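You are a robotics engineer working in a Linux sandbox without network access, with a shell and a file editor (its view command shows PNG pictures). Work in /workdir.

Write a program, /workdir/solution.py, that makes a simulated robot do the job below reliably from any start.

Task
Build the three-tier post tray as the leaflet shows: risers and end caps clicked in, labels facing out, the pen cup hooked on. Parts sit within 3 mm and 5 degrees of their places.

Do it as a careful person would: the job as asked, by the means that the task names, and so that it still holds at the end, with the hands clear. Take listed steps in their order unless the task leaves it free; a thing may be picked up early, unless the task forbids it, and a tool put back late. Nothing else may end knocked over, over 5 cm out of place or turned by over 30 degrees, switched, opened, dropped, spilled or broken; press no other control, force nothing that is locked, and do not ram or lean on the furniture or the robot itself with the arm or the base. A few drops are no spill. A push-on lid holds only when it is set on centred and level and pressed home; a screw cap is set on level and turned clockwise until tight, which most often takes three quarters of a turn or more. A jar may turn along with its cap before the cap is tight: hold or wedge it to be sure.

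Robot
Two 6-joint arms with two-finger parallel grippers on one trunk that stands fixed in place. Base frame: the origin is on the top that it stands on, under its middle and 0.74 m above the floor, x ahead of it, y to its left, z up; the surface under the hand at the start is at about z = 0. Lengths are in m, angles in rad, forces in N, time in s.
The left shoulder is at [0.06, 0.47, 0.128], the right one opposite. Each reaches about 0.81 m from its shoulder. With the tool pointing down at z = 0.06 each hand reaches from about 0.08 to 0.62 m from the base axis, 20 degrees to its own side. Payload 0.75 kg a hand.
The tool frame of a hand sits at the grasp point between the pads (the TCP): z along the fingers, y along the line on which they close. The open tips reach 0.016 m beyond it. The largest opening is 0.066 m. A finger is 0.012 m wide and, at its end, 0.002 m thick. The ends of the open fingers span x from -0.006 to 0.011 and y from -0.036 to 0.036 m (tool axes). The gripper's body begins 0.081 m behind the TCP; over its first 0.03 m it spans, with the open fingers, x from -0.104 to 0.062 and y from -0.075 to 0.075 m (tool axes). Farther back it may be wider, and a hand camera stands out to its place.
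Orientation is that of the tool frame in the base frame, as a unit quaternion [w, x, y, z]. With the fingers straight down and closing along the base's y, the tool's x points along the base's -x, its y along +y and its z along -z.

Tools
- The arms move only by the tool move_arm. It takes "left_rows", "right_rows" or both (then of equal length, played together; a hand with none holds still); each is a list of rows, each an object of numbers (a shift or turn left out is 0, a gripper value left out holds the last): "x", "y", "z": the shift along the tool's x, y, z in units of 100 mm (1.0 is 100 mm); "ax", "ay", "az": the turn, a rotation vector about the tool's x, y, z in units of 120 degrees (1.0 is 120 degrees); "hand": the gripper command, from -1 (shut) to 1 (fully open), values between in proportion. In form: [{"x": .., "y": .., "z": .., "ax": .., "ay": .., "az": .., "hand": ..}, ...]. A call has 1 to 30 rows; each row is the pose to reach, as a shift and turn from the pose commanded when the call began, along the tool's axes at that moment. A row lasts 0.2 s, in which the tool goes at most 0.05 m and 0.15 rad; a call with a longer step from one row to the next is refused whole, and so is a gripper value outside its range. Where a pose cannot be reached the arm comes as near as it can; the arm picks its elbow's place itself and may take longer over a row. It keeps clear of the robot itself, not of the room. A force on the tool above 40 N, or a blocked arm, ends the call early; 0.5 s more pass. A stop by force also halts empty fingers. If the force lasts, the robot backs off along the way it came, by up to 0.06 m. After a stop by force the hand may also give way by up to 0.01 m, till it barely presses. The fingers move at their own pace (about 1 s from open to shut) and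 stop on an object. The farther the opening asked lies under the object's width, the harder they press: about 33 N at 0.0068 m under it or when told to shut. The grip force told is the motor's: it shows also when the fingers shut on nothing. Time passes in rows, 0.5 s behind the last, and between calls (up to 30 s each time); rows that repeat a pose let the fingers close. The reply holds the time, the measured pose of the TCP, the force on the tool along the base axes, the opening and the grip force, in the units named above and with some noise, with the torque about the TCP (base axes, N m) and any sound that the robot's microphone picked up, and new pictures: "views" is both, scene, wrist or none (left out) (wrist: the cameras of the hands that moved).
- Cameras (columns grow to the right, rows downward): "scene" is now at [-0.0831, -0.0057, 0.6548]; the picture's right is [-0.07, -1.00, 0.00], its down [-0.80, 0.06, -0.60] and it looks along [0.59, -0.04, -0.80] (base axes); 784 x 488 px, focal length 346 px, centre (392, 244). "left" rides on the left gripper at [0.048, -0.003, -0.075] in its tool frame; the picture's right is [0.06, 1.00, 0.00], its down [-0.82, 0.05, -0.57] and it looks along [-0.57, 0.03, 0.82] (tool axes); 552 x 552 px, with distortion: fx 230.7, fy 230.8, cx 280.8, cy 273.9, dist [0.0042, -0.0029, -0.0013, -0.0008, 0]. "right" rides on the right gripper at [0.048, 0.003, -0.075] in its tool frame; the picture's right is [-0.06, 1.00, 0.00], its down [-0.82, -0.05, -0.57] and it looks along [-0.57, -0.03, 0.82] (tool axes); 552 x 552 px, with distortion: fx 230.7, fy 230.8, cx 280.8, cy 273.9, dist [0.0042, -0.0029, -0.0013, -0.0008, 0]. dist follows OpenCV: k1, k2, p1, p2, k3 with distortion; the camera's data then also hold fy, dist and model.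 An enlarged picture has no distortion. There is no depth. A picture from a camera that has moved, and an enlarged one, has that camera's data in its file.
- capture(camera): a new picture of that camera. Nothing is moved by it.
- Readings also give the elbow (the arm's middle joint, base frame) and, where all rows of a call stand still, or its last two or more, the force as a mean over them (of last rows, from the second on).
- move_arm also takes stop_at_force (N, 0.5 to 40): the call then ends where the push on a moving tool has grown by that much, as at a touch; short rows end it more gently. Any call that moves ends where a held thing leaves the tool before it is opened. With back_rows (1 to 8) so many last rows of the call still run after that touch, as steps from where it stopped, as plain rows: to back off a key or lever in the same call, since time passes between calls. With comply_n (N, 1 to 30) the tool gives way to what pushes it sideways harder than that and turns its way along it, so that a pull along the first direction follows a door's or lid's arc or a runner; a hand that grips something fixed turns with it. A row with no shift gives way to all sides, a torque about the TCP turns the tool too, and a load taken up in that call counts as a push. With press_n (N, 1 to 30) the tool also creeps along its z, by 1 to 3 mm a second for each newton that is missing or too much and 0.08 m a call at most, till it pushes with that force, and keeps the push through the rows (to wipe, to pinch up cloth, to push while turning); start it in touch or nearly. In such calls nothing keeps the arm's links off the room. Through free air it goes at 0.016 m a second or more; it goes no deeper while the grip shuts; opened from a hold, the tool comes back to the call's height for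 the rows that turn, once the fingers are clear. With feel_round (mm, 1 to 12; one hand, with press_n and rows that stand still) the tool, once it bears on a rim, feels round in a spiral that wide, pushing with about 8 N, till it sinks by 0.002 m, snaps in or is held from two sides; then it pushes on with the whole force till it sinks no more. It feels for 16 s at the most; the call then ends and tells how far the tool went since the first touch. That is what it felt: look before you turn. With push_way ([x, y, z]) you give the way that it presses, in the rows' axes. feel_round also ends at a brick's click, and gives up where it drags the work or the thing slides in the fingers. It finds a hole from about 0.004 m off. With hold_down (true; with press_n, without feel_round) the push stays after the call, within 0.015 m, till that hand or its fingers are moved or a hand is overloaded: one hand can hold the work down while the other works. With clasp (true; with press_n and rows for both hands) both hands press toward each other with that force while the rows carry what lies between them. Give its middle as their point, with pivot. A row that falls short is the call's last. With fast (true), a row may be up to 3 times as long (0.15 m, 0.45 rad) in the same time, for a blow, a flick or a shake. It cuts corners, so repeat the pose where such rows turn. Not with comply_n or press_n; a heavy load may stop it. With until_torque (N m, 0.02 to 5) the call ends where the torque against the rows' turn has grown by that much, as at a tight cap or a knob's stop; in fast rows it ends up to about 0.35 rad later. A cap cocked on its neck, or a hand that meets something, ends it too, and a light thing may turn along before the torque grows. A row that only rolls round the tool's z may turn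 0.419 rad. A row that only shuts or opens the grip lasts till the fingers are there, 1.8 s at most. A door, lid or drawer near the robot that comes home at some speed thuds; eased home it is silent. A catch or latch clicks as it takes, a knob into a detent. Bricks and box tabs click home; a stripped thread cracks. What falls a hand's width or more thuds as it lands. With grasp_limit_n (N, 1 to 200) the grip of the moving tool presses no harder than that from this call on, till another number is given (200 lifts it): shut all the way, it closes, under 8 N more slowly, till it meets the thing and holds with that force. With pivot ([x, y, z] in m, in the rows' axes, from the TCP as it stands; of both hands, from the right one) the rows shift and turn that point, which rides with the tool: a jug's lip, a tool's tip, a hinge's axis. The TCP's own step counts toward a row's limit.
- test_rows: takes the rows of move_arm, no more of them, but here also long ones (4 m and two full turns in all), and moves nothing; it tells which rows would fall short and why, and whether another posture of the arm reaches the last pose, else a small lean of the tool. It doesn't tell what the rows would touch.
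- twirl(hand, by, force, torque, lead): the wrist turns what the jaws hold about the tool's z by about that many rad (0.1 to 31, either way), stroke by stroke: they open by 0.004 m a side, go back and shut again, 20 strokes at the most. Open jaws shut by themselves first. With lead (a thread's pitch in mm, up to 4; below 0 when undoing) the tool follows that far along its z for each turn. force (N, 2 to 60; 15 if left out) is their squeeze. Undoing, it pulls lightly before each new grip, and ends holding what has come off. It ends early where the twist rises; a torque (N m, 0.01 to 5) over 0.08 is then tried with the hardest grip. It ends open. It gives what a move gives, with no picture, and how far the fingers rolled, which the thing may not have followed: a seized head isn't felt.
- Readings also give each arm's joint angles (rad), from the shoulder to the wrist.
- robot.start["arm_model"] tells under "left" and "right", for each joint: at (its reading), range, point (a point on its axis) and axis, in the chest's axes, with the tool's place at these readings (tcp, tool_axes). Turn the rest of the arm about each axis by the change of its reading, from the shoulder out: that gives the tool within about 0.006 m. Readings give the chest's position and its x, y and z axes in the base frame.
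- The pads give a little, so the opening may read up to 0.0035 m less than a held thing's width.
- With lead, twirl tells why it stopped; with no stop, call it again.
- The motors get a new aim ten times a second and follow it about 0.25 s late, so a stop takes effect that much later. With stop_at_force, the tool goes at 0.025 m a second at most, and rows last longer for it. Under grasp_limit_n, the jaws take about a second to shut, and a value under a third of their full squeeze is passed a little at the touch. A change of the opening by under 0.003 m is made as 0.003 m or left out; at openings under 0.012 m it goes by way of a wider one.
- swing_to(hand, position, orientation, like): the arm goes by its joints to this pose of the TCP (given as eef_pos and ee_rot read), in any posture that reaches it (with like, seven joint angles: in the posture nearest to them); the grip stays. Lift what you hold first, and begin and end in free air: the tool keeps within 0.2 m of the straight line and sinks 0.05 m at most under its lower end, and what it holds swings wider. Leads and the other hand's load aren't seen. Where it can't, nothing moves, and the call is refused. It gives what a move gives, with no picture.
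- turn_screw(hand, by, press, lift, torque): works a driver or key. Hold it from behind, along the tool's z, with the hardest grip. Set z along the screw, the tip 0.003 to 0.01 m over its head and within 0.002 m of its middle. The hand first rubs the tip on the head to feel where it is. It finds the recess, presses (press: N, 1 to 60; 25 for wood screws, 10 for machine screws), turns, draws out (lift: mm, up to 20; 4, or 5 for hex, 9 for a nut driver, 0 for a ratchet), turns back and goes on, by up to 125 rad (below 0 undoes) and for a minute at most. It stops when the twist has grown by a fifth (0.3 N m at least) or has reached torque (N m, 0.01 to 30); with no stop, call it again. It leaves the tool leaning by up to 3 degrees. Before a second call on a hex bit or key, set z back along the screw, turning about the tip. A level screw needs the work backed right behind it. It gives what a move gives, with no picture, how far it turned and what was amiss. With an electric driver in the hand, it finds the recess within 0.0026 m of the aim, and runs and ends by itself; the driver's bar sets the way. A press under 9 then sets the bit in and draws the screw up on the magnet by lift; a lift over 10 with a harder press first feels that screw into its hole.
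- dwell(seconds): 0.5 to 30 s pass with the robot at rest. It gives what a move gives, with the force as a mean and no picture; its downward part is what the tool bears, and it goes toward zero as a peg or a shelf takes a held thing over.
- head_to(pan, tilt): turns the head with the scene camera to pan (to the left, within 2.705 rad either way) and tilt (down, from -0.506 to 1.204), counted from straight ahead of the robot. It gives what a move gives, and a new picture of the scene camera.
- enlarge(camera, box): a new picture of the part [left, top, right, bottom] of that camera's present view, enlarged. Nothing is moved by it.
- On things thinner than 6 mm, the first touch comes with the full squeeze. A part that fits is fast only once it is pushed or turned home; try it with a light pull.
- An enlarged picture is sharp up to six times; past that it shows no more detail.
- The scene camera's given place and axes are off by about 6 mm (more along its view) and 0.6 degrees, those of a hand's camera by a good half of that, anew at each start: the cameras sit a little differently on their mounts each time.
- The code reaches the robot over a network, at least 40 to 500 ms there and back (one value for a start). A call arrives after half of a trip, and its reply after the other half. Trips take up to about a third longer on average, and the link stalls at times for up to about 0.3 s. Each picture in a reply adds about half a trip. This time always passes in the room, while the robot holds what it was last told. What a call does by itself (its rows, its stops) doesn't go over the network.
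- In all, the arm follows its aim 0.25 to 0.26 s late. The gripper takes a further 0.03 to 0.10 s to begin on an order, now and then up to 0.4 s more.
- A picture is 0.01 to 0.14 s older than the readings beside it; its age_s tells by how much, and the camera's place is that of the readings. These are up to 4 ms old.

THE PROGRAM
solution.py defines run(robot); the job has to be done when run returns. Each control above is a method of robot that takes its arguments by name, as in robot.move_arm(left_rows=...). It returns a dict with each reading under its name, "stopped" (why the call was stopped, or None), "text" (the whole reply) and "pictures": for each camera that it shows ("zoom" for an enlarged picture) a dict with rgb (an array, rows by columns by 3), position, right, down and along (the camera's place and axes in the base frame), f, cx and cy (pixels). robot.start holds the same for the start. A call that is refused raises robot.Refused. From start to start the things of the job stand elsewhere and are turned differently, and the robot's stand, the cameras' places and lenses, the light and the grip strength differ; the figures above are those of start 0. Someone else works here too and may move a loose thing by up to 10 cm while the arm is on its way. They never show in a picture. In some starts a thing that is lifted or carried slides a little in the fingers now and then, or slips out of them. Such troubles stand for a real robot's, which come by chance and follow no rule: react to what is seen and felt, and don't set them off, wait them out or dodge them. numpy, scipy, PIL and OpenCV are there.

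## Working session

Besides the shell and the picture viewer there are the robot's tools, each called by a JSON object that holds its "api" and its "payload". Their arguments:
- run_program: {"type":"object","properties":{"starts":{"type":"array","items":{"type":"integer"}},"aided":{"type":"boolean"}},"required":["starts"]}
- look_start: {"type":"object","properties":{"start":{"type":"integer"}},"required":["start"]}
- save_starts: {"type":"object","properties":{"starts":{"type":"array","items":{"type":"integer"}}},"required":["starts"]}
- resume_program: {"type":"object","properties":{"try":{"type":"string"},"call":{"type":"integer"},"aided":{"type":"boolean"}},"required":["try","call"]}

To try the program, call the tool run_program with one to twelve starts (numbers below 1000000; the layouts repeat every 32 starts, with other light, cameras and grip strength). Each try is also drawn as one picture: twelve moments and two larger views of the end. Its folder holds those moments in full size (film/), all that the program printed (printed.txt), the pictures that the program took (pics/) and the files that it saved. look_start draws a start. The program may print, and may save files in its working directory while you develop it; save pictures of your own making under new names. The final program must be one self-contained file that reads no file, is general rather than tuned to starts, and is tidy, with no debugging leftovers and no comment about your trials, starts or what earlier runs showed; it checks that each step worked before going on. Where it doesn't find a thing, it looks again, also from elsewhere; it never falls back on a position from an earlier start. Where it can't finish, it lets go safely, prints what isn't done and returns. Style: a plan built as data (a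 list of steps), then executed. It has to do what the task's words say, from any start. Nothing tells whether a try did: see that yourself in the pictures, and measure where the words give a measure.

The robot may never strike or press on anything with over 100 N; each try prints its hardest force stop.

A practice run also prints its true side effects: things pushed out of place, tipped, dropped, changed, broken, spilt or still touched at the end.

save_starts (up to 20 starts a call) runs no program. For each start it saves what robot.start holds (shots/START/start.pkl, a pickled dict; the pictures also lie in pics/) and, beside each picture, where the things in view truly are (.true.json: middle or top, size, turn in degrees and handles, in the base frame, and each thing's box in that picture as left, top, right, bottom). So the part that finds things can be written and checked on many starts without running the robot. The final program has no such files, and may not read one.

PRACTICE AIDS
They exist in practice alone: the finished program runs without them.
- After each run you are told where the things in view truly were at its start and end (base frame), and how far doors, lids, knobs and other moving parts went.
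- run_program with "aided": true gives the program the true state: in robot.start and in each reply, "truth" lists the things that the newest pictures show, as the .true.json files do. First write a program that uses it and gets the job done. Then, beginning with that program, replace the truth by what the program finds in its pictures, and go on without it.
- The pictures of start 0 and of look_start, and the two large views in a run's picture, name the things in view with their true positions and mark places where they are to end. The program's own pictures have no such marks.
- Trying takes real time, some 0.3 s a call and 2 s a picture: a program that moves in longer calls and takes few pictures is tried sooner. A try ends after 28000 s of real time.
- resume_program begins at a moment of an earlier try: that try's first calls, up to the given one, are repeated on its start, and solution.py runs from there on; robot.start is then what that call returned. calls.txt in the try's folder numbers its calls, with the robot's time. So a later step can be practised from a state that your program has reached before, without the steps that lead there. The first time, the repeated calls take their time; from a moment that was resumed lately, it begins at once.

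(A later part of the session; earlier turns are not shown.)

```bash
cd /workdir; cat src/h_grasp.py src/i_skills.py
```

```text
# ---------------------------------------------------------------- choosing grasps

HOVER = 0.035 * UP
BACKS = [(back * MM, spread * MM) for spread in (20, 10) for back in (0, 4, 8, 11, 13, 14.5, 16, 17.5)]
PALM_CORNERS = np.array([(-0.104, 0, -0.081), (0.062, 0, -0.081), (0.064, 0, -0.064)])


@dataclass
class Grasp:
    """An arm, the pose of its hand in a part's frame, the part's width there, and where the part is to go."""

    arm: Arm
    tool: np.ndarray
    width: float
    opening: float
    start: np.ndarray
    end: np.ndarray
    cost: float


def grips(kind, fitting):
    """All poses of a hand on a kind of part, with the width and the price of each."""
    most = 11 if fitting or kind is TRAY else 17 if kind is RISER else 31
    rows = [(place(*point) @ CLOSING[axis] @ rz(flip * DEG) @ ry(math.pi - tilt), width * MM, worse)
            for point, axis, width, worse in kind.holds if worse < 1 or not fitting
            for flip in (0, 180)[:1 if len(kind.turns) > 2 else 2] for tilt in np.arange(-most, most + 1) * 0.1]
    return (np.array(column) for column in zip(*rows))


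def ease(arm, tools, tilt=0.0, lift=HOVER):
    """The price of each pose of the hand, reached from above; infinite where it cannot be."""
    prices = np.full(tools.shape[:-2], np.inf)
    fair = (tools[..., 2, 2] < -0.42) & (np.abs(tools[..., 2, 1]) < 0.3)
    fair &= (tools[..., 2, :3] @ PALM_CORNERS.T).min(-1) + tools[..., 2, 3] > -0.003
    tools = tools[fair]
    slant = np.arctan2(-tools[:, 2, 0], -tools[:, 2, 2])
    price = np.maximum(strain(arm.solve(tools)), strain(arm.solve(shift(*lift) @ tools)))
    prices[fair] = np.nan_to_num(price + (slant - tilt) ** 2 + 2 * np.minimum(slant, 0) ** 2, nan=np.inf)
    return prices


def hold_prices(arm, kind, poses, tools, lift=HOVER):
    """For each pose of a part and each grip, the price of the best way to hold it so."""
    return ease(arm, np.array(poses)[:, None, None] @ (np.array(kind.turns) @ tools[:, None]), kind.tilt, lift).min(2)


def first_free(cell, arm, tools, prices, openings, skip=(), lift=HOVER, need=0.0012):
    """Price and index of the best pose in which the hand touches nothing, with a price on small gaps."""
    best = None
    for index in zip(*np.unravel_index(np.argsort(prices, axis=None)[:10], prices.shape)):
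        if prices[index] >= (best[0] if best else np.inf):
            break
        gap = np.inf
        for way, opening in [(0 * lift, opening) for opening in openings] + [(lift, openings[0])]:
            if gap >= need:
                gap = min(gap, cell.clearance(arm, arm.solve(shift(*way) @ tools[index]), opening, skip=skip))
        if gap >= need and (not best or prices[index] + need / gap < best[0]):
            best = prices[index] + need / gap, index
    return best


def choose_grasp(cell, part, ends, prices=(0.0,), fitting=False, skip=()):
    """The best grasp to take a part from where it is to one of some poses; None if there is none."""
    kind, turns, ends = part.kind, np.array(part.kind.turns), np.array(ends)
    tools, widths, worse = grips(kind, fitting)
    lift = kind.approach(ends[0]) if fitting else HOVER
    bounds = np.array([worse + hold_prices(arm, kind, [part.world], tools)[0] +
                       (hold_prices(arm, kind, ends, tools, lift) + np.array(prices)[:, None]).min(0) for arm in cell.arms])
    best = None
    for side, number in zip(*np.unravel_index(np.argsort(bounds, axis=None)[:70], bounds.shape)):
        arm, width = cell.arms[side], widths[number]
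        if bounds[side, number] + 0.15 >= (best.cost if best else np.inf):
            break
        for back, spread in BACKS:
            extra = worse[number] + (back / (0.012 if kind is TRAY else 0.025)) ** 2 + 60 * (0.02 - spread)
            if best and bounds[side, number] - worse[number] + extra + 0.1 >= best.cost:
                continue
            tool, opening = tools[number] @ shift(z=-back), min(width + spread, WIDEST)
            starts, finals = part.world @ turns @ tool, ends[:, None] @ turns @ tool
            start = first_free(cell, arm, starts, ease(arm, starts, kind.tilt), [opening], skip)
            final = start and first_free(cell, arm, finals, ease(arm, finals, kind.tilt, lift) + np.array(prices)[:, None],
                                         [opening, width + 0.004], (part, *skip), lift)
            if final and (not best or extra + start[0] + final[0] < best.cost):
                best = Grasp(arm, tool, width, opening, turns[start[1]], ends[final[1][0]], extra + start[0] + final[0])
    return best


class Floor:
    """A map of the bare table: how far each point is from the nearest thing."""

    CELL = 0.003

    def __init__(self, footprints):
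        taken = np.ones(np.ceil(np.ptp(WORK_AREA, axis=0) / self.CELL).astype(int)[::-1], np.uint8)
        for points in footprints:
            cv2.fillConvexPoly(taken, cv2.convexHull(np.rint((points[:, :2] - WORK_AREA[0]) / self.CELL).astype(np.int32)), 0)
        self.map = (ndimage.distance_transform_edt(taken) - ndimage.distance_transform_edt(1 - taken)) * self.CELL

    def room(self, points):
        """The least distance of the points along the last axis but one."""
        cells = np.clip(np.rint((points[..., :2] - WORK_AREA[0]) / self.CELL), 0, np.array(self.map.shape[::-1]) - 1)
        return self.map[cells[..., 1].astype(int), cells[..., 0].astype(int)].min(-1)


def footprint(thing, where=None):
    return apply(thing.world if where is None else where, thing.shape.hull)


def floor_without(cell, parts):
    things = [thing for thing in cell.world.things + [cell.board] if not any(thing.rides(part) for part in parts)]
    return Floor([footprint(thing) for thing in things] + cell.fixtures[0].shape.hulls)


def free_poses(cell, part, reserved):
    """Poses in which a part can be laid down on the bare table, away from the reserved floor, with their prices."""
    floor, spots = floor_without(cell, [part]), lattice((0.1, -0.36, 0), (0.54, 0.36, 0), 0.015)
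    room, apart = floor.room(spots[:, None]), Floor(reserved).room(spots[:, None]) if part.kind is not TRAY else 1.0
    radius, big = part.shape.radius, part.kind is TRAY
    prices = 0.03 / np.maximum(room - radius * (0.4 if big else 1), 1e-4) + 0.06 / np.maximum(apart - radius, 1e-4)
    prices = prices + 1.5 * np.linalg.norm(spots - part.middle, axis=1)
    poses, costs = [], []
    for _ in range(7):
        spot, price = spots[prices.argmin()], prices.min()
        prices[np.linalg.norm(spots - spot, axis=1) < (0.03 if big else 0.09)] = np.inf
        for rest in part.kind.rests[:4]:
            for yaw in np.arange(0, 360, 15) * DEG:
                where = part.resting(rz(yaw) @ rest, spot)
                if price < 6 and lean(rest) < 2 and floor.room(apply(where, part.shape.dots)) > 0.012:
                    poses.append(where)
                    costs.append(price)
    return np.array(poses), np.array(costs)


def way_round(cell, part, goal, reserved, fitting):
    """A grasp to lay a part down so that it gets to its goal from there with the fewest further grasps."""
    kind, turns = part.kind, np.array(part.kind.turns)
    poses, prices = free_poses(cell, part, reserved)
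    if not len(poses):
        return None

    def table(places, fitting):
        tools, _, worse = grips(kind, fitting)
        return np.hstack([hold_prices(arm, kind, places, tools) + worse / 2 for arm in cell.arms])

    def last(arm, tool, width, worse):
        tools, lift = goal @ turns @ tool @ shift(z=-0.013), kind.approach(goal)
        found = first_free(cell, arm, tools, ease(arm, tools, kind.tilt, lift), [width + 0.01], cell.movables, lift)
        return found[0] + worse / 2 if found else np.inf

    loose = table(poses, False)
    direct = (table(poses, fitting) + [last(arm, *grip) for arm in cell.arms for grip in zip(*grips(kind, fitting))]).min(1)
    further = np.array([((row + loose).min(1) + prices + direct).min() for row in loose]) + 4
    prices = prices + np.minimum(direct, further)
    total = (table([part.world], False) + loose).min(1) + prices
    best = [index for index in np.argsort(total)[:40] if np.isfinite(total[index])]
    return best and choose_grasp(cell, part, poses[best], prices[best]) or None

# ---------------------------------------------------------------- taking, fitting and pressing parts

def peek(cell, point, offsets):
    """Brings a hand's camera to one of the offsets from a point, looking at it; returns the view from there."""
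    turns = np.array([rz(yaw * DEG) @ ry(math.pi - slant) for yaw in range(0, 360, 15) for slant in (-0.3, 0, 0.3, 0.6)])
    best = None
    for arm in cell.arms:
        tools = np.repeat(turns[None], len(offsets), 0)
        tools[..., :3, 3] = point + np.array(offsets)[:, None] - turns[:, :3, :3] @ arm.lens[:3, 3]
        x, y, z = np.einsum("oi,otij->jot", -np.array(offsets), (tools @ arm.lens)[..., :3, :3])
        aside = np.hypot(x, y + 0.3 * z) / np.maximum(z, 1e-3)
        found = first_free(cell, arm, tools, ease(arm, tools) + np.where(aside < 0.55, 4 * aside ** 2, np.inf), [WIDEST],
                           need=0.03)
        if found and (not best or found[0] < best[0]):
            best = found[0], arm, tools[found[1]]
    if best:
        cell.travel(best[1], best[1].reach(best[2]), WIDEST)
    return best and cell.capture(best[1])


def settle(arm, goal, keys=((0, 0, 0),), slack=(1.3, 1.3), axes=np.eye(4), tries=6):
    """Corrects the hand until the key points (in its frame) lie within the slack (mm along the axes) of the goal's."""
    for _ in range(tries):
        miss = (apply(arm.hand.world, keys) - apply(goal, keys)) @ axes[:3, :3] / MM
        good = np.linalg.norm(miss[:, :2] / slack, axis=1).max() < 1 and np.abs(miss[:, 2]).max() < 2
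        if good and norm(rotvec(inv(goal) @ arm.hand.world)) < 1.2 * DEG:
            break
        arm.move(goal)


def take(cell, part, grasp, wary=True):
    """Grips the part, lifts it and looks how it lies in the hand."""
    arm, world = grasp.arm, cell.world

    def goal(height):
        return shift(z=height) @ part.world @ grasp.start @ grasp.tool

    def look():
        (due, share), = cell.look(arm, part)
        log("  look", due, share, twist(inv(arm.hand.world) @ goal(0)) * U6)
        if due > 8 and share < (0.2 if wary else 0.08):
            raise Stopped(f"the {part.name} is not where it was")

    cell.travel(arm, arm.reach(goal(HOVER[2])), grasp.opening)
    look()
    settle(arm, goal(0.018), slack=(2, 2), tries=3)
    look()
    settle(arm, goal(0), slack=(1.5, 1.5), tries=3)
    look()
    off = twist(inv(arm.hand.world) @ goal(0)) * (1, 0, 1, 0, 1, 0)
    if norm(off[:3]) > 0.003:
        settle(arm, goal(0), tries=3)
        off = twist(inv(arm.hand.world) @ goal(0)) * (1, 0, 1, 0, 1, 0)
    part.origin = part.world, part.parent
    arm.grip(0)
    log("  grip", arm.opening, arm.squeeze)
    if not max(grasp.width - 0.004, 0.0007) < arm.opening < grasp.width + 0.003:
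        raise Stopped(f"the fingers missed the {part.name}")
    world.put(part, arm.hand.world @ untwist(off) @ inv(grasp.tool), arm.hand,
              np.array([0.8 * MM, 0.3 * MM, 0.8 * MM, 0.5 * DEG, 1.2 * DEG, 0.5 * DEG]) * (3 if part.kind is TRAY else 1),
              arm.hand.world)
    arm.held, arm.grasp, arm.gripped = part, grasp, arm.opening
    arm.move(shift(*HOVER) @ arm.hand.world, learn=0)
    arm.load = float(np.clip(-arm.force[2] - 4.5, 0, 7)) / 9.81 if part.kind is TRAY else 0.02
    observe(cell, arm)


def observe(cell, arm, *others):
    """Checks that the hand still has its part, and looks how it lies there and where the other things are."""
    part, world = arm.held, cell.world
    if not arm.holding:
        raise Stopped(f"the {part.name} has slipped out")
    views = [cell.capture(arm)]
    if part.kind in (TRAY, CUP, DIVIDER):
        views.append(cell.close_up(part, *others))
    before, best = world.saved(), None
    for slide, swing in ((0.3, 0.4), (5, 8)):
        world.restore(before)
        world.loosen(part, np.array([slide * MM, 0, slide * MM, 0, swing * DEG, 0]), arm.hand.world)
        (due, share), *rest = cell.fit(views, [part, *others])
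        log("  held", slide, due, share, rest, twist(part.local @ arm.grasp.tool) * U6)
        if not best or share > 1.15 * best[0] + 0.03:
            best = share, world.saved(), rest
    world.restore(best[1])
    return best[2]


def let_go(cell, arm, where, carrier):
    part, tool = arm.held, inv(arm.held.local)
    arm.grip(arm.grasp.opening)
    arm.held = None
    cell.world.put(part, where, carrier, doubt(1.2, 1.5, 1.2, 0.8))
    arm.move(shift(*HOVER) @ where @ tool)


def misfit(part, carrier, seat):
    """Where the part's key points are from their seats, in mm along the carrier's axes."""
    keys = np.array(part.kind.keys) * MM
    misses = [apply(inv(carrier.world) @ part.world @ turn, keys) - apply(seat, keys) for turn in part.kind.turns]
    return min(misses, key=norm) / MM


def insert(cell, arm, carrier, seat, rounds=0):
    """Lowers the held part into its seat on the carrier, pushes it home and lets go."""
    part, grasp = arm.held, arm.grasp
    kind, entry, clicks = part.kind, part.kind.entry * MM, cell.link.clicks
    tools = carrier.world @ seat @ np.array(kind.turns) @ inv(part.local)
    lift = kind.approach(carrier.world)
    found = first_free(cell, arm, tools, ease(arm, tools, kind.tilt, lift), [grasp.opening, grasp.width + 0.004], [part],
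                       lift, 1e-5)
    if not found:
        raise Blocked(f"no room for the hand where the {part.name} goes")
    turn, aside = kind.turns[found[1][0]], np.zeros(2)

    def goal(height):
        return carrier.world @ shift(*aside, height) @ seat @ turn @ inv(part.local)

    def line_up(height, wider):
        settle(arm, goal(height), apply(part.local, np.array(kind.keys) * MM), np.multiply(kind.slack, wider),
               carrier.world, 3 if wider > 1 else 7)

    def look():
        (due, share), = observe(cell, arm, carrier)
        log("  seat", misfit(part, carrier, seat).ravel())
        if due > 25 and share < 0.12:
            raise Stopped(f"the {carrier.name} is not where it was")

    def entered():
        log("  down", misfit(part, carrier, seat).ravel(), arm.force)
        return misfit(part, carrier, seat)[:, 2].max() < kind.entry - 4.5

    def tip():
        return arm.hand.world[:3, 3] if kind is TRAY else apply(carrier.world @ seat, np.mean(kind.keys, axis=0) * MM)

    cell.travel(arm, arm.reach(shift(*lift) @ goal(0)))
    look()
    for attempt in range(4 * rounds, 4 * rounds + 4):
        aside = (attempt > 2) * np.multiply(kind.slack, (math.cos(2.4 * attempt), math.sin(2.4 * attempt))) * 1.2 * MM
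        line_up(entry + 0.007, 2)
        look()
        line_up(entry + 0.003, 1)
        log("  lined", misfit(part, carrier, seat).ravel())
        arm.move(goal(entry - 0.003), learn=0, gap=0.002)
        if not entered():
            arm.move(goal(entry - 0.007), learn=0, gap=0.002)
        if not entered():
            arm.push((1, 2, 3), tip())
        if entered():
            arm.move(goal(-0.002), learn=0, gap=0.004)
            look()
            if entered():
                break
        else:
            look()
    else:
        arm.move(goal(lift[2]))
        arm.move(shift(*lift) @ goal(0))
        raise Stopped(f"the {part.name} does not go in")
    if kind.push and cell.link.clicks == clicks:
        arm.push(kind.push * np.array([0.3, 0.6, 0.8, 1]), tip())
        log("  pushed", misfit(part, carrier, seat).ravel(), arm.force)
        arm.relax()
    part.clicked = cell.link.clicks > clicks
    let_go(cell, arm, carrier.world @ seat @ turn, carrier)
    log("  after", cell.look(arm, part), misfit(part, carrier, seat).ravel())


def press(cell, part, force):
    """Presses a riser down by its shoulder, or a cap by its top, with the fingertips until it clicks."""
    opening, upright = 0.0085 * (part.kind is RISER), np.sign(part.world[2, 2])
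    point = np.array([0, 0, upright * RISER_LENGTH / 2 * MM if opening else part.shape.most[2]])
    holds = np.array([shift(*point) @ (np.eye(4) if upright > 0 else OVER) @ turn @ ry(math.pi - slant) @
                      shift(-0.0012 - 0.004 * min(slant / 0.15, 1), 0, -0.0167) for slant in np.arange(9) * 0.1 for turn in SPINS])
    tools, best, clicks = shift(z=0.004) @ part.world @ holds, None, cell.link.clicks
    for arm in cell.arms:
        found = first_free(cell, arm, tools, ease(arm, tools, 0, 0.02 * UP), [opening], [part], 0.02 * UP)
        if found and (not best or found[0] < best[0]):
            best = found[0], arm, holds[found[1]]
    if not best:
        raise Stopped(f"no hand gets at the {part.name}")
    _, arm, hold = best
    wider = opening + 0.008 * (opening > 0)
    cell.travel(arm, arm.reach(shift(z=0.02) @ part.world @ hold), wider)
    cell.look(arm, part)
    settle(arm, shift(z=0.014 if opening else 0.005) @ part.world @ hold, [(0, 0, 0.0167)], (1, 1))
    arm.move(shift(z=0.003 if opening else 0) @ part.world @ hold, learn=0, gap=0.004)
    if opening:
        arm.grip(opening)
    joints = arm.reach(part.world @ hold)
    for push in np.arange(6, force + 1, 6):
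        arm.push([push], apply(part.world, point), joints)
        log("  press", push, twist(inv(part.world @ hold) @ arm.hand.world) * U6, arm.force, arm.opening)
        if cell.link.clicks > clicks:
            part.clicked = True
            break
    arm.relax(wider)
    arm.move(shift(z=0.025) @ part.world @ hold, wider)


def set_down(cell, arm, where):
    """Lays the held part on the table."""
    part = arm.held
    tools = where @ np.array(part.kind.turns) @ inv(part.local)
    found = first_free(cell, arm, tools, ease(arm, tools, part.kind.tilt), [arm.grasp.opening], [part], need=-0.003)
    if not found:
        raise Blocked(f"no room for the hand where the {part.name} is to lie")
    where = where @ part.kind.turns[found[1][0]]

    def goal(height):
        return shift(z=height) @ where @ inv(part.local)

    cell.travel(arm, arm.reach(goal(0.025)))
    observe(cell, arm)
    settle(arm, goal(0.01), slack=(3, 3), tries=2)
    arm.move(goal(-0.0015), learn=0, gap=0.004)
    if apply(part.world, part.shape.hull)[:, 2].min() > 0.001:
        arm.move(goal(-0.0015), gap=0.004)
    where = shift(*(part.middle - apply(where, part.shape.middle))[:2]) @ where
    let_go(cell, arm, where, None)
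    cell.world.loosen(part, doubt(2, 0, 0, 2))
    log("  laid", cell.look(arm, part), twist(part.world) * U6)
```

```bash
cd /workdir; cat src/j_job.py; cat dev/devtools.py dev/ed.py dev/plan.py
```

```text
# ---------------------------------------------------------------- the plan

@dataclass
class Step:
    """Fit a part whose name begins so into a seat on the carrier; with no carrier, set it out on the table."""

    what: str
    carrier: str = None
    seat: np.ndarray = None
    part: Part = None
    done: bool = False


def leaflet_steps():
    label, tier = place(0, -78.5, 8), place(z=TRAY_HEIGHT + RISER_LENGTH)

    def risers(tray):
        return [Step("riser", tray, place(x, y, TRAY_HEIGHT + RISER_LENGTH / 2)) for x, y in BOSSES]

    return [
        Step("black tray"),
        *risers("black tray"), Step("green label", "black tray", label),
        Step("blue tray", "black tray", tier),
        *risers("blue tray"), Step("yellow label", "blue tray", label),
        Step("orange tray", "blue tray", tier),
        Step("red label", "orange tray", label), *(Step("divider", "orange tray", place(x, 0, 3)) for x in GUIDES),
        Step("pen cup", "orange tray", place(135.8, 0, TRAY_HEIGHT - 67.4)),
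        *(Step("end cap", "orange tray", place(x, y, TRAY_HEIGHT)) for x, y in BOSSES),
    ]


# ---------------------------------------------------------------- carrying the plan out

BETWEEN_THE_ARMS = place(265, 40, FOOT_HEIGHT, -25)
ATTEMPTS = 10


class Job:
    def __init__(self, robot):
        self.cell = Cell(robot)
        self.world, self.parts = self.cell.world, self.cell.parts
        self.site = self.reserved = self.trouble = None
        self.shaken = False

    def prepare(self):
        """Parks the arms, finds all things, ties the cameras to the arms and chooses where to build."""
        cell = self.cell
        cell.link.call("head_to", pan=0.0, tilt=0.95)
        self.review()
        for arm in cell.arms:
            match, lens = arm.find_fingers(cell.capture(arm))
            log("fingers", match, twist(inv(arm.lens) @ lens) * U6)
            if match > 0.4:
                arm.camera.local = lens
        missing = [part.name for part in self.parts.values() if not part.known and part.shape.radius > 0.05]
        if missing:
            raise Stopped("not found: " + ", ".join(missing))
        for name in ("rack", "stand"):
            view = peek(cell, self.parts[name].middle, RING[::3] * 0.08 + 0.25 * UP)
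            if view:
                log("peek", name, cell.fit([view], [self.parts[name]]))
        self.choose_site()
        return True

    def loose(self):
        return [part for part in self.cell.movables if part.kind is not TRAY]

    def choose_site(self):
        tray, loose = self.parts["black tray"], self.loose()
        fixed, small = floor_without(self.cell, [tray, *loose]), [Floor([footprint(part)]) for part in loose]
        moves = lattice((-60, -90, -35), (60, 90, 35), 5)
        sites = np.array([shift(x * MM, y * MM) @ BETWEEN_THE_ARMS @ rz(turn * DEG) for x, y, turn in moves])
        points = tray.shape.dots[tray.shape.dots[:, 2] < 0.001]
        points = np.vstack([cv2.convexHull(tray.shape.hull[:, :2].astype(np.float32))[:, 0], points[::4, :2],
                            points[np.abs(points[:, 1]) > 0.079, :2]])
        points = points @ sites[:, :2, :2].transpose(0, 2, 1) + sites[:, None, :2, 3]
        prices = ((moves / (30, 45, 20)) ** 2).sum(1) + (0.015 / np.maximum(fixed.room(points) - 0.008, 1e-4)) ** 2
        prices += sum(1.0 * (floor.room(points) < 0.03) for floor in small)
        self.site = sites[prices.argmin()]
        self.reserved = [footprint(tray, self.site)]
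        log("site", moves[prices.argmin()], prices.min(), fixed.room(points[prices.argmin()]))

    def review(self):
        """With both arms parked, looks over the table, checks what has changed and finds what is lost."""
        cell = self.cell
        for arm in cell.arms:
            if not arm.parked:
                cell.travel(arm, PARKED, WIDEST)
        view = cell.capture()
        for part in self.parts.values():
            if part.known and part.parent is None and self.stirred(part, view):
                check(cell, part)
        for part in list(self.parts.values()):
            if part.lost:
                self.find(part)
        cell.fit([view], [])
        sketch = Sketch(cell, view, 2)
        for part in self.world.things:
            part.backdrop = sketch

    def stirred(self, part, view):
        """Whether the overview has changed where it showed a thing."""
        if part.backdrop is None:
            return True
        then = part.backdrop
        at = (then.which == then.things.index(part)) & view.clear(then.pixels)
        pixels = then.pixels[at]
        if len(pixels):
            now = view.render(self.world.things, pixels)[0]
            pixels = pixels[now == self.world.things.index(part)]
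        if len(pixels) < 4:
            return False
        gaps = np.linalg.norm(tone(view.sample(view.tones(0.8), pixels)) - tone(view.sample(then.view.tones(0.8), pixels)), axis=1)
        return (gaps > 2.5).mean() > (0.04 if part.shape.radius > 0.09 else 0.2)

    def find(self, part):
        """Looks for a lost thing from the head, then with the hands' cameras."""
        cell = self.cell
        if back_in_place(cell, part) or search(cell, part, cell.overview):
            log("found", part.name, twist(part.world) * U6)
            if part.kind is FIXED:
                for rider in [thing for thing in self.world.things if thing.parent is part]:
                    check(cell, rider)
        elif cell.board.known and part.searches < 2:
            part.searches += 1
            spots = [np.array([x, y, 0]) for x in (0.47, 0.2) for y in (0, -0.28, 0.28)]
            for spot in sorted(spots, key=lambda spot: norm(spot - part.middle)):
                view = peek(cell, spot, np.vstack([RING[::2] * 0.1 + height * UP for height in (0.26, 0.36)]))
                if view:
                    cell.fit([view], [])
                    if search(cell, part, view):
                        break
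            log("searched", part.name, part.lost, twist(part.world) * U6)
            for arm in cell.arms:
                cell.travel(arm, PARKED, WIDEST)

    def read(self, label):
        """Makes sure which face of a label bears the text."""
        for side in (1, -1):
            if not label.read:
                ways = [apply(pose(label.world[:3, :3]), (x, y * side, 0)) for x in (-0.04, 0, 0.04) for y in (0.1, -0.1)]
                view = peek(self.cell, label.middle, [way + height * UP for way in ways[::1 if side > 0 else 2]
                                                      for height in (0.15, 0.2)])
                if view:
                    self.cell.fit([view], [label])
                    read_label(self.cell, label, self.cell.enlarge(view, apply(label.world, label.shape.corners), 3))
        if not label.read:
            raise Stopped(f"the {label.name}'s text does not show")

    def lay(self, part, grasp, wary):
        log("== lay", part.name, grasp.arm.side, twist(grasp.tool) * U6, grasp.cost, twist(grasp.end) * U6)
        part.moves += 1
        take(self.cell, part, grasp, wary)
        set_down(self.cell, grasp.arm, grasp.end)

    def goal(self, part):
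        """Where a part will end, or one like it."""
        where, steps = np.eye(4), leaflet_steps()
        step = next(step for step in steps[::-1] if part.name.startswith(step.what))
        while step.carrier:
            where = step.seat @ where
            step = next(each for each in steps if each.what == step.carrier)
        return (self.parts["black tray"].world if self.parts["black tray"].fitted else self.site) @ where

    def shift_aside(self, part, wary, goal, fitting=True):
        """Lays a part down where it is better to take, or else first moves a neighbour that is in the hand's way."""
        grasp = way_round(self.cell, part, goal, self.reserved, fitting)
        if grasp:
            return self.lay(part, grasp, wary)
        near = [other for other in self.loose() if 0 < norm(other.middle - part.middle) < part.shape.radius + 0.12]
        for other in near:
            other.lost = True
        helps = near and way_round(self.cell, part, goal, self.reserved, fitting)
        for other in near:
            other.lost = False
        for other in sorted(near if helps else [], key=lambda other: norm(other.middle - part.middle)):
            reserved = self.reserved + [part.middle + RING * (part.shape.radius + 0.06)]
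            grasp = way_round(self.cell, other, self.goal(other), reserved, True)
            if grasp:
                return self.lay(other, grasp, wary)
        raise Blocked(f"no hand gets at the {part.name}")

    def set_out(self, step, wary):
        """Clears the site and sets the bottom tray on it."""
        tray = step.part = self.parts[step.what]
        off = twist(inv(self.site) @ tray.world)
        if norm(off[:2]) < 0.012 and abs(off[5]) < 7 * DEG:
            tray.fitted = True
            return True
        near = [part for part in self.loose() if Floor(self.reserved).room(footprint(part)) < 0.025]
        for part in near:
            grasp = way_round(self.cell, part, self.goal(part), self.reserved, True)
            if grasp:
                return self.lay(part, grasp, wary)
        if near:
            return self.shift_aside(near[0], wary, self.goal(near[0]))
        if floor_without(self.cell, [tray]).room(apply(self.site, tray.shape.dots)) < 0.008:
            return self.choose_site()
        grasp = choose_grasp(self.cell, tray, [self.site])
        return self.lay(tray, grasp, wary) if grasp else self.shift_aside(tray, wary, self.site, False)

    def seated(self, step):
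        """Looks at the step's part and tells whether it sits in its seat."""
        part, carrier = step.part, self.parts[step.carrier]
        (due, share), _ = self.cell.watch(part, carrier)
        miss = misfit(part, carrier, step.seat)
        log("  seated", due, share, miss.ravel())
        if due > 10 and share < 0.12 and not part.clicked:
            part.lost = True
        return part.known and (part.clicked or np.abs(miss).max() < 2.6)

    def fit(self, step, wary, rounds):
        """Does the next thing toward getting a part into the step's seat; tells whether it is there."""
        cell, carrier = self.cell, self.parts[step.carrier]
        if not carrier.known:
            raise Stopped(f"the {carrier.name} is not in sight")
        part, goal = step.part, carrier.world @ step.seat
        if part and part.known and part.parent is carrier:
            if part.kind in (RISER, CAP) and not part.clicked:
                press(cell, part, 30)
            if self.seated(step):
                part.fitted = part.clicked or part.kind not in (RISER, CAP)
                if part.fitted:
                    turn = min(part.kind.turns, key=lambda turn: norm(twist(inv(goal @ turn) @ part.world)))
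                    if part.clicked:
                        self.world.put(part, goal @ turn, carrier, doubt(0.3, 0.3, 0.4, 0))
                return part.fitted
            if part.known:
                self.world.put(part, part.world, None, doubt(2, 2, 2, 2))
            return False
        parts = [part for part in self.world.things if part.name.startswith(step.what) and not part.fitted]
        if not parts:
            raise Stopped(f"no {step.what} is in sight")
        parts.sort(key=lambda part: norm(part.middle - goal[:3, 3]))
        parts = [part for part in parts if part.parent is None] + [part for part in parts if part.parent][:3]
        if not parts[0].read:
            return self.read(parts[0])
        grasps = [(choose_grasp(cell, part, [goal], fitting=True), part) for part in parts]
        grasp, step.part = min(grasps, key=lambda pair: pair[0].cost - 3 * (pair[1].parent is None) if pair[0] else np.inf)
        if not grasp:
            return self.shift_aside(step.part, wary, goal)
        detour = grasp.cost > 5 and way_round(cell, step.part, goal, self.reserved, True)
        if detour and detour.cost + 1 + step.part.moves < grasp.cost:
            return self.lay(step.part, detour, wary)
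        log("== fit", step.part.name, grasp.arm.side, twist(grasp.tool) * U6, grasp.opening, grasp.cost)
        take(cell, step.part, grasp, wary)
        insert(cell, grasp.arm, carrier, step.seat, rounds)

    def recover(self):
        """After a mishap: frees the hands of what they no longer hold and draws them up."""
        for arm in self.cell.arms:
            if not arm.anchored:
                arm.anchor()
            if arm.held and not arm.holding:
                log("dropped", arm.held.name, arm.opening)
                self.world.put(arm.held, arm.held.world, None, np.zeros(6))
                arm.held.lost, arm.held = True, None
            if not arm.held and not arm.parked:
                arm.grip(min(arm.opening + 0.01, WIDEST))
                arm.move(shift(z=0.02) @ arm.hand.world, learn=0)

    def put_away(self, arm):
        """Lays down what a hand holds, wherever there is room."""
        part = arm.held
        poses, prices = free_poses(self.cell, part, self.reserved)
        poses, prices = np.vstack([poses.reshape(-1, 4, 4), [part.origin[0]]]), np.append(prices, 3)
        tools = poses[:, None] @ np.array(part.kind.turns) @ inv(part.local)
        found = first_free(self.cell, arm, tools, ease(arm, tools, part.kind.tilt) + prices[:, None], [arm.grasp.opening],
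                           [part], need=-0.003)
        set_down(self.cell, arm, poses[found[1][0]] if found else part.origin[0])

    def advance(self, step, troubles):
        """One move toward a step; tells whether the step is done."""
        arm = next((arm for arm in self.cell.arms if arm.held), None)
        if arm and arm.held is step.part and step.carrier and troubles % 3 and not isinstance(self.trouble, Blocked):
            return insert(self.cell, arm, self.parts[step.carrier], step.seat, troubles)
        if arm:
            return self.put_away(arm)
        self.review()
        return self.fit(step, troubles < 2, troubles) if step.carrier else self.set_out(step, troubles < 2)

    def persist(self, action):
        """Repeats an action until it reports success, recovering from mishaps; tells whether it did."""
        troubles, self.trouble = 0, None
        for _ in range(3 * ATTEMPTS):
            try:
                if self.trouble and self.shaken:
                    self.shaken = False
                    self.recover()
                if action(troubles):
                    return True
            except (Stopped, self.cell.link.robot.Refused) as trouble:
                print("Trouble:", trouble)
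                troubles, self.trouble, self.shaken = troubles + 1, trouble, True
                if troubles == ATTEMPTS:
                    break
        return False

    def hands_clear(self, _):
        arm = next((arm for arm in self.cell.arms if arm.held), None)
        if arm:
            return self.put_away(arm)
        for arm in self.cell.arms:
            self.cell.travel(arm, PARKED, WIDEST)
        return True


def run(robot):
    steps, job = leaflet_steps(), Job(robot)
    if job.persist(lambda _: job.prepare()):
        for step in steps:
            step.done = job.persist(lambda troubles: job.advance(step, troubles))
            log("#### step", step.what, step.done)
            if not step.done and step.what.endswith(("tray", "riser")):
                break
    job.persist(job.hands_clear)
    undone = [step.what + (f" on the {step.carrier}" if step.carrier else "") for step in steps if not step.done]
    print("Not done: " + "; ".join(undone) if undone else "The post tray is built.")

# ---------------------------------------------------------------- DEV
import pickle,time,os
from PIL import Image
np.set_printoptions(precision=2,suppress=True,linewidth=220)
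U6=np.repeat([1e3,1/DEG],3)
class Rec:
    def __init__(s,r): s.r=r;s.start=r.start;s.Refused=r.Refused;s.log=[];s.n=0;s.t=0
    def __getattr__(s,name):
        def f(**kw):
            rep=getattr(s.r,name)(**kw);s.n+=1;s.t=rep.get('t',s.t)
            d={k:v for k,v in rep.items() if k not in('pictures','arm_model')}
            d['pictures']={c:{k:v for k,v in p.items() if k!='rgb'} for c,p in (rep.get('pictures') or {}).items()}
            s.log.append((name,kw,d))
            x=[l for l in rep['text'].split('\n') if not l.startswith(('left_','right_','chest','head pan','t:','left joints','right joints','stops so far'))]
            if x and name in('move_arm','swing_to','dwell'): log('   t=%.0f'%s.t,' | '.join(x)[:300])
            return rep
        return f
    def save(s): pickle.dump(s.log,open('log.pkl','wb'))
NOV=[0]
def overlay(view,world,tag='',up=1):
    E=Edges(view,world.things,world.things,1)
    im=cv2.resize(view.rgb,None,fx=up,fy=up,interpolation=cv2.INTER_CUBIC)
    im=(255*(im/255.)**0.7).astype('u1')
    cov=cv2.resize(view.covered,None,fx=up,fy=up,interpolation=cv2.INTER_NEAREST)
    im[cv2.morphologyEx(cov,cv2.MORPH_GRADIENT,np.ones((2,2),'u1'))>0]=(200,0,200)
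    if E.count:
        for p,k in zip(E.pixels,E.match(1)[4]):
            cv2.circle(im,tuple(np.rint(((p+.5)*up-.5)*16).astype(int)),14,(0,255,0) if k>0.3 else (255,0,0),-1,cv2.LINE_AA,4)
    cv2.putText(im,tag,(4,14),0,.5,(255,255,0),1,cv2.LINE_AA)
    return im
_fit=Cell.fit
def fit_dbg(self,views,focus):
    r=_fit(self,views,focus)
    n=getattr(self.link.robot,'n',0)
    for k,v in enumerate(views):
        Image.fromarray(overlay(v,self.world,'%d %s'%(n,' '.join('%s %d/%.2f'%(f.name,*x) for f,x in zip(focus,r))))).save('ov%04d_%d.jpg'%(n,k),quality=88)
    return r
Cell.fit=fit_dbg
import builtins
def _f(x):
    if isinstance(x,float): return round(float(x),4)
    if isinstance(x,(list,tuple)): return [_f(k) if not isinstance(k,float) else round(float(k),2) for k in x]
    if isinstance(x,np.ndarray) and x.dtype.kind=='f': return '['+' '.join('%.1f'%k for k in x.ravel())+']'
    return x
LOGF=[None,None]
def log(*a):
    if LOGF[0] is None: LOGF[0]=open('log.txt','w')
    builtins.print('#%d'%getattr(LOGF[1],'n',0),*[_f(x) for x in a],flush=True,file=LOGF[0])
def print(*a):
    log(*a)
    if a[0]!='Trouble:': builtins.print(str(a[0])[:90],flush=True)
_run=run
def run(robot):
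    robot=LOGF[1]=Rec(robot)
    try: (globals().get('main') or _run)(robot)
    finally: robot.save()
def sub(f,a,b,n=1):
    f='/workdir/src/'+f+'.py' if '/' not in f else f
    s=open(f).read();assert s.count(a)>=1,(f,a);s=s.replace(a,b) if n==0 else s.replace(a,b,n);open(f,'w').write(s)
def between(f,a,b,new):
    f='/workdir/src/'+f+'.py' if '/' not in f else f
    s=open(f).read();i=s.index(a);j=s.index(b,i) if b else len(s);open(f,'w').write(s[:i]+new+s[j:])
"""plans the whole job on a layout with true places and an ideal arm"""
import sys,runpy,time,json
M=runpy.run_path('/workdir/dev/fake.py');globals().update({k:v for k,v in M.items() if not k.startswith('__')})
G=M['search'].__globals__;os.chdir('/tmp/fk')
V='-v' in sys.argv
OUT=[]
def log(*a):
    if V or str(a[0]).startswith(('==','site','Trouble','Not','The post')): OUT.append(' '.join(str(G['_f'](x)) for x in a))
    if V: print(OUT[-1])
G['log']=G['print']=log
NAMES={'black bottom tray':'black tray','blue middle tray':'blue tray','orange top tray':'orange tray','grey pen cup':'pen cup'}
LYING={(14,'yellow'):rx(-QUARTER)@rz(0),(15,'red'):rx(-QUARTER),(19,'yellow'):rx(QUARTER),(24,'red'):rx(QUARTER)}
CAPS={12:(.187,.214,180),16:(.165,.025,-100),18:(.237,.164,180),27:(.233,.219,-45)}
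def layout(n,parts):
    P={}
    for cam in('scene','left','right'):
        j=json.load(open(f'/workdir/shots/{n}/pics/000_{cam}.true.json'));j=j['things'] if isinstance(j,dict) else j
        for t in j:
            nm=NAMES.get(t['name'],t['name'])
            if nm in parts: P[nm]=shift(*t['centre'])@rz(t['yaw']*DEG)@LYING.get((n,nm.split()[0]),np.eye(4))@shift(*-parts[nm].shape.middle)
            if 'divider' in nm: d=t['centre']
    x=.2735 if d[0]>.25 else .2235
    P['stand']=shift(x,d[1]);P['rack']=shift(x-.0145,d[1]+.6105);P['leaflet']=shift(x+.25,d[1]+.52)@ry(.515)
    for k in('black tray','blue tray','orange tray'): P[k][2,3]=.003*(k[:3]=='bla')
    if n in CAPS:
        x,y,a=CAPS[n];P['end cap 4']=parts['end cap 4'].resting(rz(a*DEG)@rx(QUARTER)@rx(math.pi),np.array([x,y,0]))
    return P
class Ideal(Fake):
    def move_arm(s,**k):
        r=super().move_arm(**k)
        for a in JOB[0].cell.arms:
            rows=k.get(a.side+'_rows')
            if rows and rows[-1].get('hand')==-1 and WIDTH: s.r[a.side+'_opening']=max(WIDTH[-1]-.0015,.0017)
        return s.rep()
JOB=[];WIDTH=[]
def go(n,prep=None):
    OUT.clear()
    def search(cell,part,view):
        cell.world.put(part,P[part.name],None,doubt(1,1,1,1));part.read=True;return True
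    def check(cell,part): part.lost=part.name=='end cap 4' and n in CAPS and part.parent is not None
    G.update(search=search,check=check)
    init=Job.__init__
    def new(s,r):
        init(s,r);JOB[:]=[s];P.update(layout(n,s.parts))
    P={};Job.__init__=new
    try: G['_run'](Ideal(n))
    finally: Job.__init__=init
_take=G['take']
def take(cell,part,grasp,wary=True): WIDTH.append(grasp.width);_take(cell,part,grasp,wary);WIDTH.clear()
G['take']=take
_push=Arm.push
def push(s,f,p,j=None): s.link.clicks+=max(f)>10
Arm.push=push
Cell.fit=lambda s,v,f:[(50,.7)]*len(f)
Arm.find_fingers=lambda s,v:(0,s.lens);Arm.cover=lambda s,v:None;Job.stirred=lambda *a:False;G['Sketch']=lambda *a:None
if __name__=='__main__':
  for n in [int(a) for a in sys.argv[1:] if a!='-v']:
    t=time.time();go(n)
    short=[]
    for l in OUT:
        w=l.split()
        if l.startswith('== fit'): short.append('%s%s%.1f'%(w[2][:3]+w[3][0]*(w[3]=='tray'),'L' if 'left' in w else 'R',float(w[-1])))
        elif l.startswith('== lay'): short.append('LAY-%s%s%.1f'%(w[2][:3],'L' if 'left' in w else 'R',float(l.split(']')[1].split()[0])))
        else: short.append('<'+l+'>')
    import itertools;short=[k+('*%d'%len(g) if len(g)>1 else '') for k,g in((k,list(g)) for k,g in itertools.groupby(short)) if not(k[:3]=='ris' and float(k[4:])<1.5)]
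    builtins.print(n,'%.0fs'%(time.time()-t),' '.join(short),flush=True)
```

```bash
cd /workdir; for d in runs/015_*; do echo "== $d"; grep -E "Trouble|Not done|built|dropped" $d/log.txt | cut -c1-140 | head -14; done; cat dev/fake.py | head -70
```

```text
== runs/015_start0
#53 Trouble: the left arm stopped: stopped in row 29 (left hand): the held thing left the tool; the commanded pose is now the measured one
#54 dropped black tray 0.0
#63 Trouble: the riser 6 is not where it was
#69 Trouble: the riser 6 is not where it was
#77 Trouble: the riser 6 is not where it was
#85 Trouble: the riser 6 is not where it was
#93 Trouble: the riser 6 is not where it was
#101 Trouble: the riser 6 is not where it was
#109 Trouble: the riser 6 is not where it was
#115 Trouble: the riser 6 is not where it was
#121 Trouble: the riser 6 is not where it was
#129 Trouble: the riser 6 is not where it was
#131 Not done: riser on the black tray; riser on the black tray; riser on the black tray; riser on the black tray; green label on the black 
== runs/015_start1
#523 Trouble: the orange tray does not go in
#537 Trouble: the right arm stopped: stopped in row 2 (right hand): the force on the tool passed its limit at 40 N (the readings are from af
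#541 Trouble: the blue tray is not where it was
#541 Trouble: no room for the hand where the orange tray is to lie
#541 Trouble: no room for the hand where the orange tray is to lie
#541 Trouble: no room for the hand where the orange tray is to lie
#541 Trouble: no room for the hand where the orange tray is to lie
#541 Trouble: no room for the hand where the orange tray is to lie
#541 Trouble: no room for the hand where the orange tray is to lie
#541 Trouble: no room for the hand where the orange tray is to lie
#541 Trouble: no room for the hand where the orange tray is to lie
#541 Trouble: no room for the hand where the orange tray is to lie
#541 Trouble: no room for the hand where the orange tray is to lie
#541 Trouble: no room for the hand where the orange tray is to lie
== runs/015_start12
#360 Trouble: the riser 1 does not go in
#392 Trouble: the fingers missed the riser 8
#410 Trouble: the fingers missed the riser 8
#428 Trouble: the fingers missed the riser 8
#446 Trouble: the fingers missed the riser 8
#464 Trouble: the fingers missed the riser 8
#482 Trouble: the fingers missed the riser 8
#500 Trouble: the fingers missed the riser 8
#518 Trouble: the fingers missed the riser 8
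#536 Trouble: the fingers missed the riser 8
#554 Trouble: the fingers missed the riser 8
#556 Not done: riser on the blue tray; riser on the blue tray; yellow label on the blue tray; orange tray on the blue tray; red label on the
== runs/015_start14
#380 Trouble: the yellow label is not where it was
#386 Trouble: the yellow label is not where it was
#404 Trouble: the fingers missed the yellow label
#410 Trouble: the yellow label is not where it was
#428 Trouble: the fingers missed the yellow label
#434 Trouble: the yellow label is not where it was
#452 Trouble: the fingers missed the yellow label
#458 Trouble: the yellow label is not where it was
#464 Trouble: the yellow label is not where it was
#470 Trouble: the yellow label is not where it was
#490 Trouble: the right arm stopped: stopped in row 3 (right hand): the held thing left the tool; the commanded pose is now the measured one
#491 dropped orange tray 0.0
#808 Trouble: the end cap 4 does not go in
#845 Not done: yellow label on the blue tray
== runs/015_start15
#390 Trouble: the yellow label is not where it was
#396 Trouble: the yellow label is not where it was
#740 Trouble: the orange tray is not where it was
#807 The post tray is built.
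== runs/015_start16
#76 Trouble: the right arm stopped: stopped in row 10 (right hand): the held thing left the tool; the commanded pose is now the measured one
#77 dropped black tray 0.0
#119 Trouble: the fingers missed the riser 6
#131 Trouble: the fingers missed the riser 6
#142 Trouble: the fingers missed the riser 6
#194 Trouble: the riser 6 does not go in
#289 Trouble: the fingers missed the riser 5
#302 Trouble: the fingers missed the riser 5
#359 Trouble: the riser 5 does not go in
#437 Trouble: the left arm stopped: stopped in row 1 (left hand): the force on the tool passed its limit at 51 N (the readings are from afte
#452 Trouble: the riser 5 is not where it was
#458 Trouble: the riser 5 is not where it was
#460 Not done: riser on the black tray; riser on the black tray; riser on the black tray; riser on the black tray; green label on the black 
== runs/015_start18
#668 Trouble: the orange tray is not where it was
#678 Trouble: the orange tray is not where it was
#696 Trouble: the orange tray is not where it was
#697 Trouble: the left arm stopped: stopped in row 10 (left hand): the force on the tool passed its limit at 48 N (the readings are from aft
#699 Trouble: the end cap 1 has slipped out
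#699 dropped end cap 1 0.0
#755 Trouble: the end cap 1 is not where it was
#765 Trouble: the end cap 1 is not where it was
#771 Trouble: the end cap 1 is not where it was
#777 Trouble: the end cap 1 is not where it was
#783 Trouble: the end cap 1 is not where it was
#787 Trouble: the end cap 1 is not where it was
#793 Trouble: the end cap 1 is not where it was
#799 Trouble: the end cap 1 is not where it was
== runs/015_start2
#372 Trouble: the yellow label is not where it was
#692 The post tray is built.
== runs/015_start3
#484 Trouble: the fingers missed the red label
#502 Trouble: the fingers missed the red label
#520 Trouble: the fingers missed the red label
#538 Trouble: the fingers missed the red label
#556 Trouble: the fingers missed the red label
#574 Trouble: the fingers missed the red label
#592 Trouble: the fingers missed the red label
#610 Trouble: the fingers missed the red label
#628 Trouble: the fingers missed the red label
#646 Trouble: the fingers missed the red label
#662 Trouble: the fingers missed the divider 2
#680 Trouble: the fingers missed the divider 2
#698 Trouble: the fingers missed the divider 2
#716 Trouble: the fingers missed the divider 2
== runs/015_start4
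#41 Trouble: the black tray is not where it was
#763 Trouble: the end cap 4 does not go in
#872 The post tray is built.
== runs/015_start6
#271 Trouble: the blue tray does not go in
#318 Trouble: the blue tray does not go in
#538 Trouble: the fingers missed the yellow label
#556 Trouble: the fingers missed the yellow label
#574 Trouble: the fingers missed the yellow label
#592 Trouble: the fingers missed the yellow label
#610 Trouble: the fingers missed the yellow label
#628 Trouble: the fingers missed the yellow label
#646 Trouble: the fingers missed the yellow label
#664 Trouble: the fingers missed the yellow label
#682 Trouble: the fingers missed the yellow label
#700 Trouble: the fingers missed the yellow label
#716 Trouble: the fingers missed the orange tray
#734 Trouble: the fingers missed the orange tray
== runs/015_start9
#217 Trouble: the left arm stopped: stopped in row 2 (left hand): the held thing left the tool; the commanded pose is now the measured one
#250 Trouble: the fingers missed the green label
#268 Trouble: the fingers missed the green label
#286 Trouble: the fingers missed the green label
#304 Trouble: the fingers missed the green label
#322 Trouble: the fingers missed the green label
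#340 Trouble: the fingers missed the green label
#358 Trouble: the fingers missed the green label
#376 Trouble: the fingers missed the green label
#394 Trouble: the fingers missed the green label
#412 Trouble: the fingers missed the green label
#417 Trouble: the blue tray is not where it was
#428 Trouble: the blue tray is not where it was
#655 Trouble: the fingers missed the yellow label
"""crude offline stand-in for the robot: ideal arm, start pictures only; catches crashes"""
import pickle,sys,numpy as np,runpy,os
os.makedirs('/tmp/fk',exist_ok=True)
M=runpy.run_path('/workdir/solution.py');globals().update({k:v for k,v in M.items() if not k.startswith('__')})
class Fake:
    class Refused(Exception): pass
    def __init__(s,n):
        s.start=pickle.load(open(f'/workdir/shots/{n}/start.pkl','rb'));s.r=dict(s.start);s.T={};s.q={}
        for h in('left','right'):
            w,x,y,z=s.r[h+'_ee_rot'];s.T[h]=pose(Rotation.from_quat([x,y,z,w]).as_matrix(),s.r[h+'_eef_pos'])
    def rep(s):
        for h,g in(('left',-1),('right',1)):
            F=shift(.06,-g*.47,.1282);a=solve(inv(F)@s.T[h]@inv(TOOL));o=type('o',(),dict(mount=F,held=None,trim=0,stick=0));m,pl=Arm.balance(o,a);a=2*a-m;q=s.q[h]=np.clip(s.q.get(h,a),a-pl,a+pl);T=chain(F,q)[-1]@TOOL;q=q*[g,1,1,g,1,g]
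            x,y,z,w=Rotation.from_matrix(T[:3,:3]).as_quat()
            s.r.update({h+'_eef_pos':list(T[:3,3]),h+'_ee_rot':[w,x,y,z],h+'_joint angles':list(np.insert(q,2,0))})
        s.r['text']='t: 0';return dict(s.r)
    def move_arm(s,**k):
        for h in s.T:
            if h+'_rows' in k:
                last=np.eye(4);assert len(k[h+'_rows'])<=30
                for r in k[h+'_rows']:
                    D=untwist(np.array([r[a] for a in('x','y','z','ax','ay','az')])*np.repeat([.1,120*DEG],3))
                    d=twist(inv(last)@D);assert norm(d[:3])<=.05 and norm(d[3:])<=.15,d;last=D
                    if 'hand' in r: s.r[h+'_opening']=(r['hand']+1)*.033
                s.T[h]=s.T[h]@D
        return s.rep()
    def swing_to(s,hand,position,orientation,like):
        w,x,y,z=orientation;s.T[hand]=pose(Rotation.from_quat([x,y,z,w]).as_matrix(),position);return s.rep()
    def blank(s,c):
        p=dict(s.start['pictures'][c]);p['rgb']=p['rgb']*0+150;return p
    def capture(s,camera): r=s.rep();r['pictures']={camera:s.blank(camera)};return r
    def enlarge(s,camera,box): return dict(text='',pictures={'zoom':s.blank(camera)})
    def head_to(s,pan,tilt): return s.capture('scene')
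    def dwell(s,seconds): return s.rep()
if __name__=='__main__':
    os.chdir('/tmp/fk');M['run'](Fake(int(sys.argv[1])))
```

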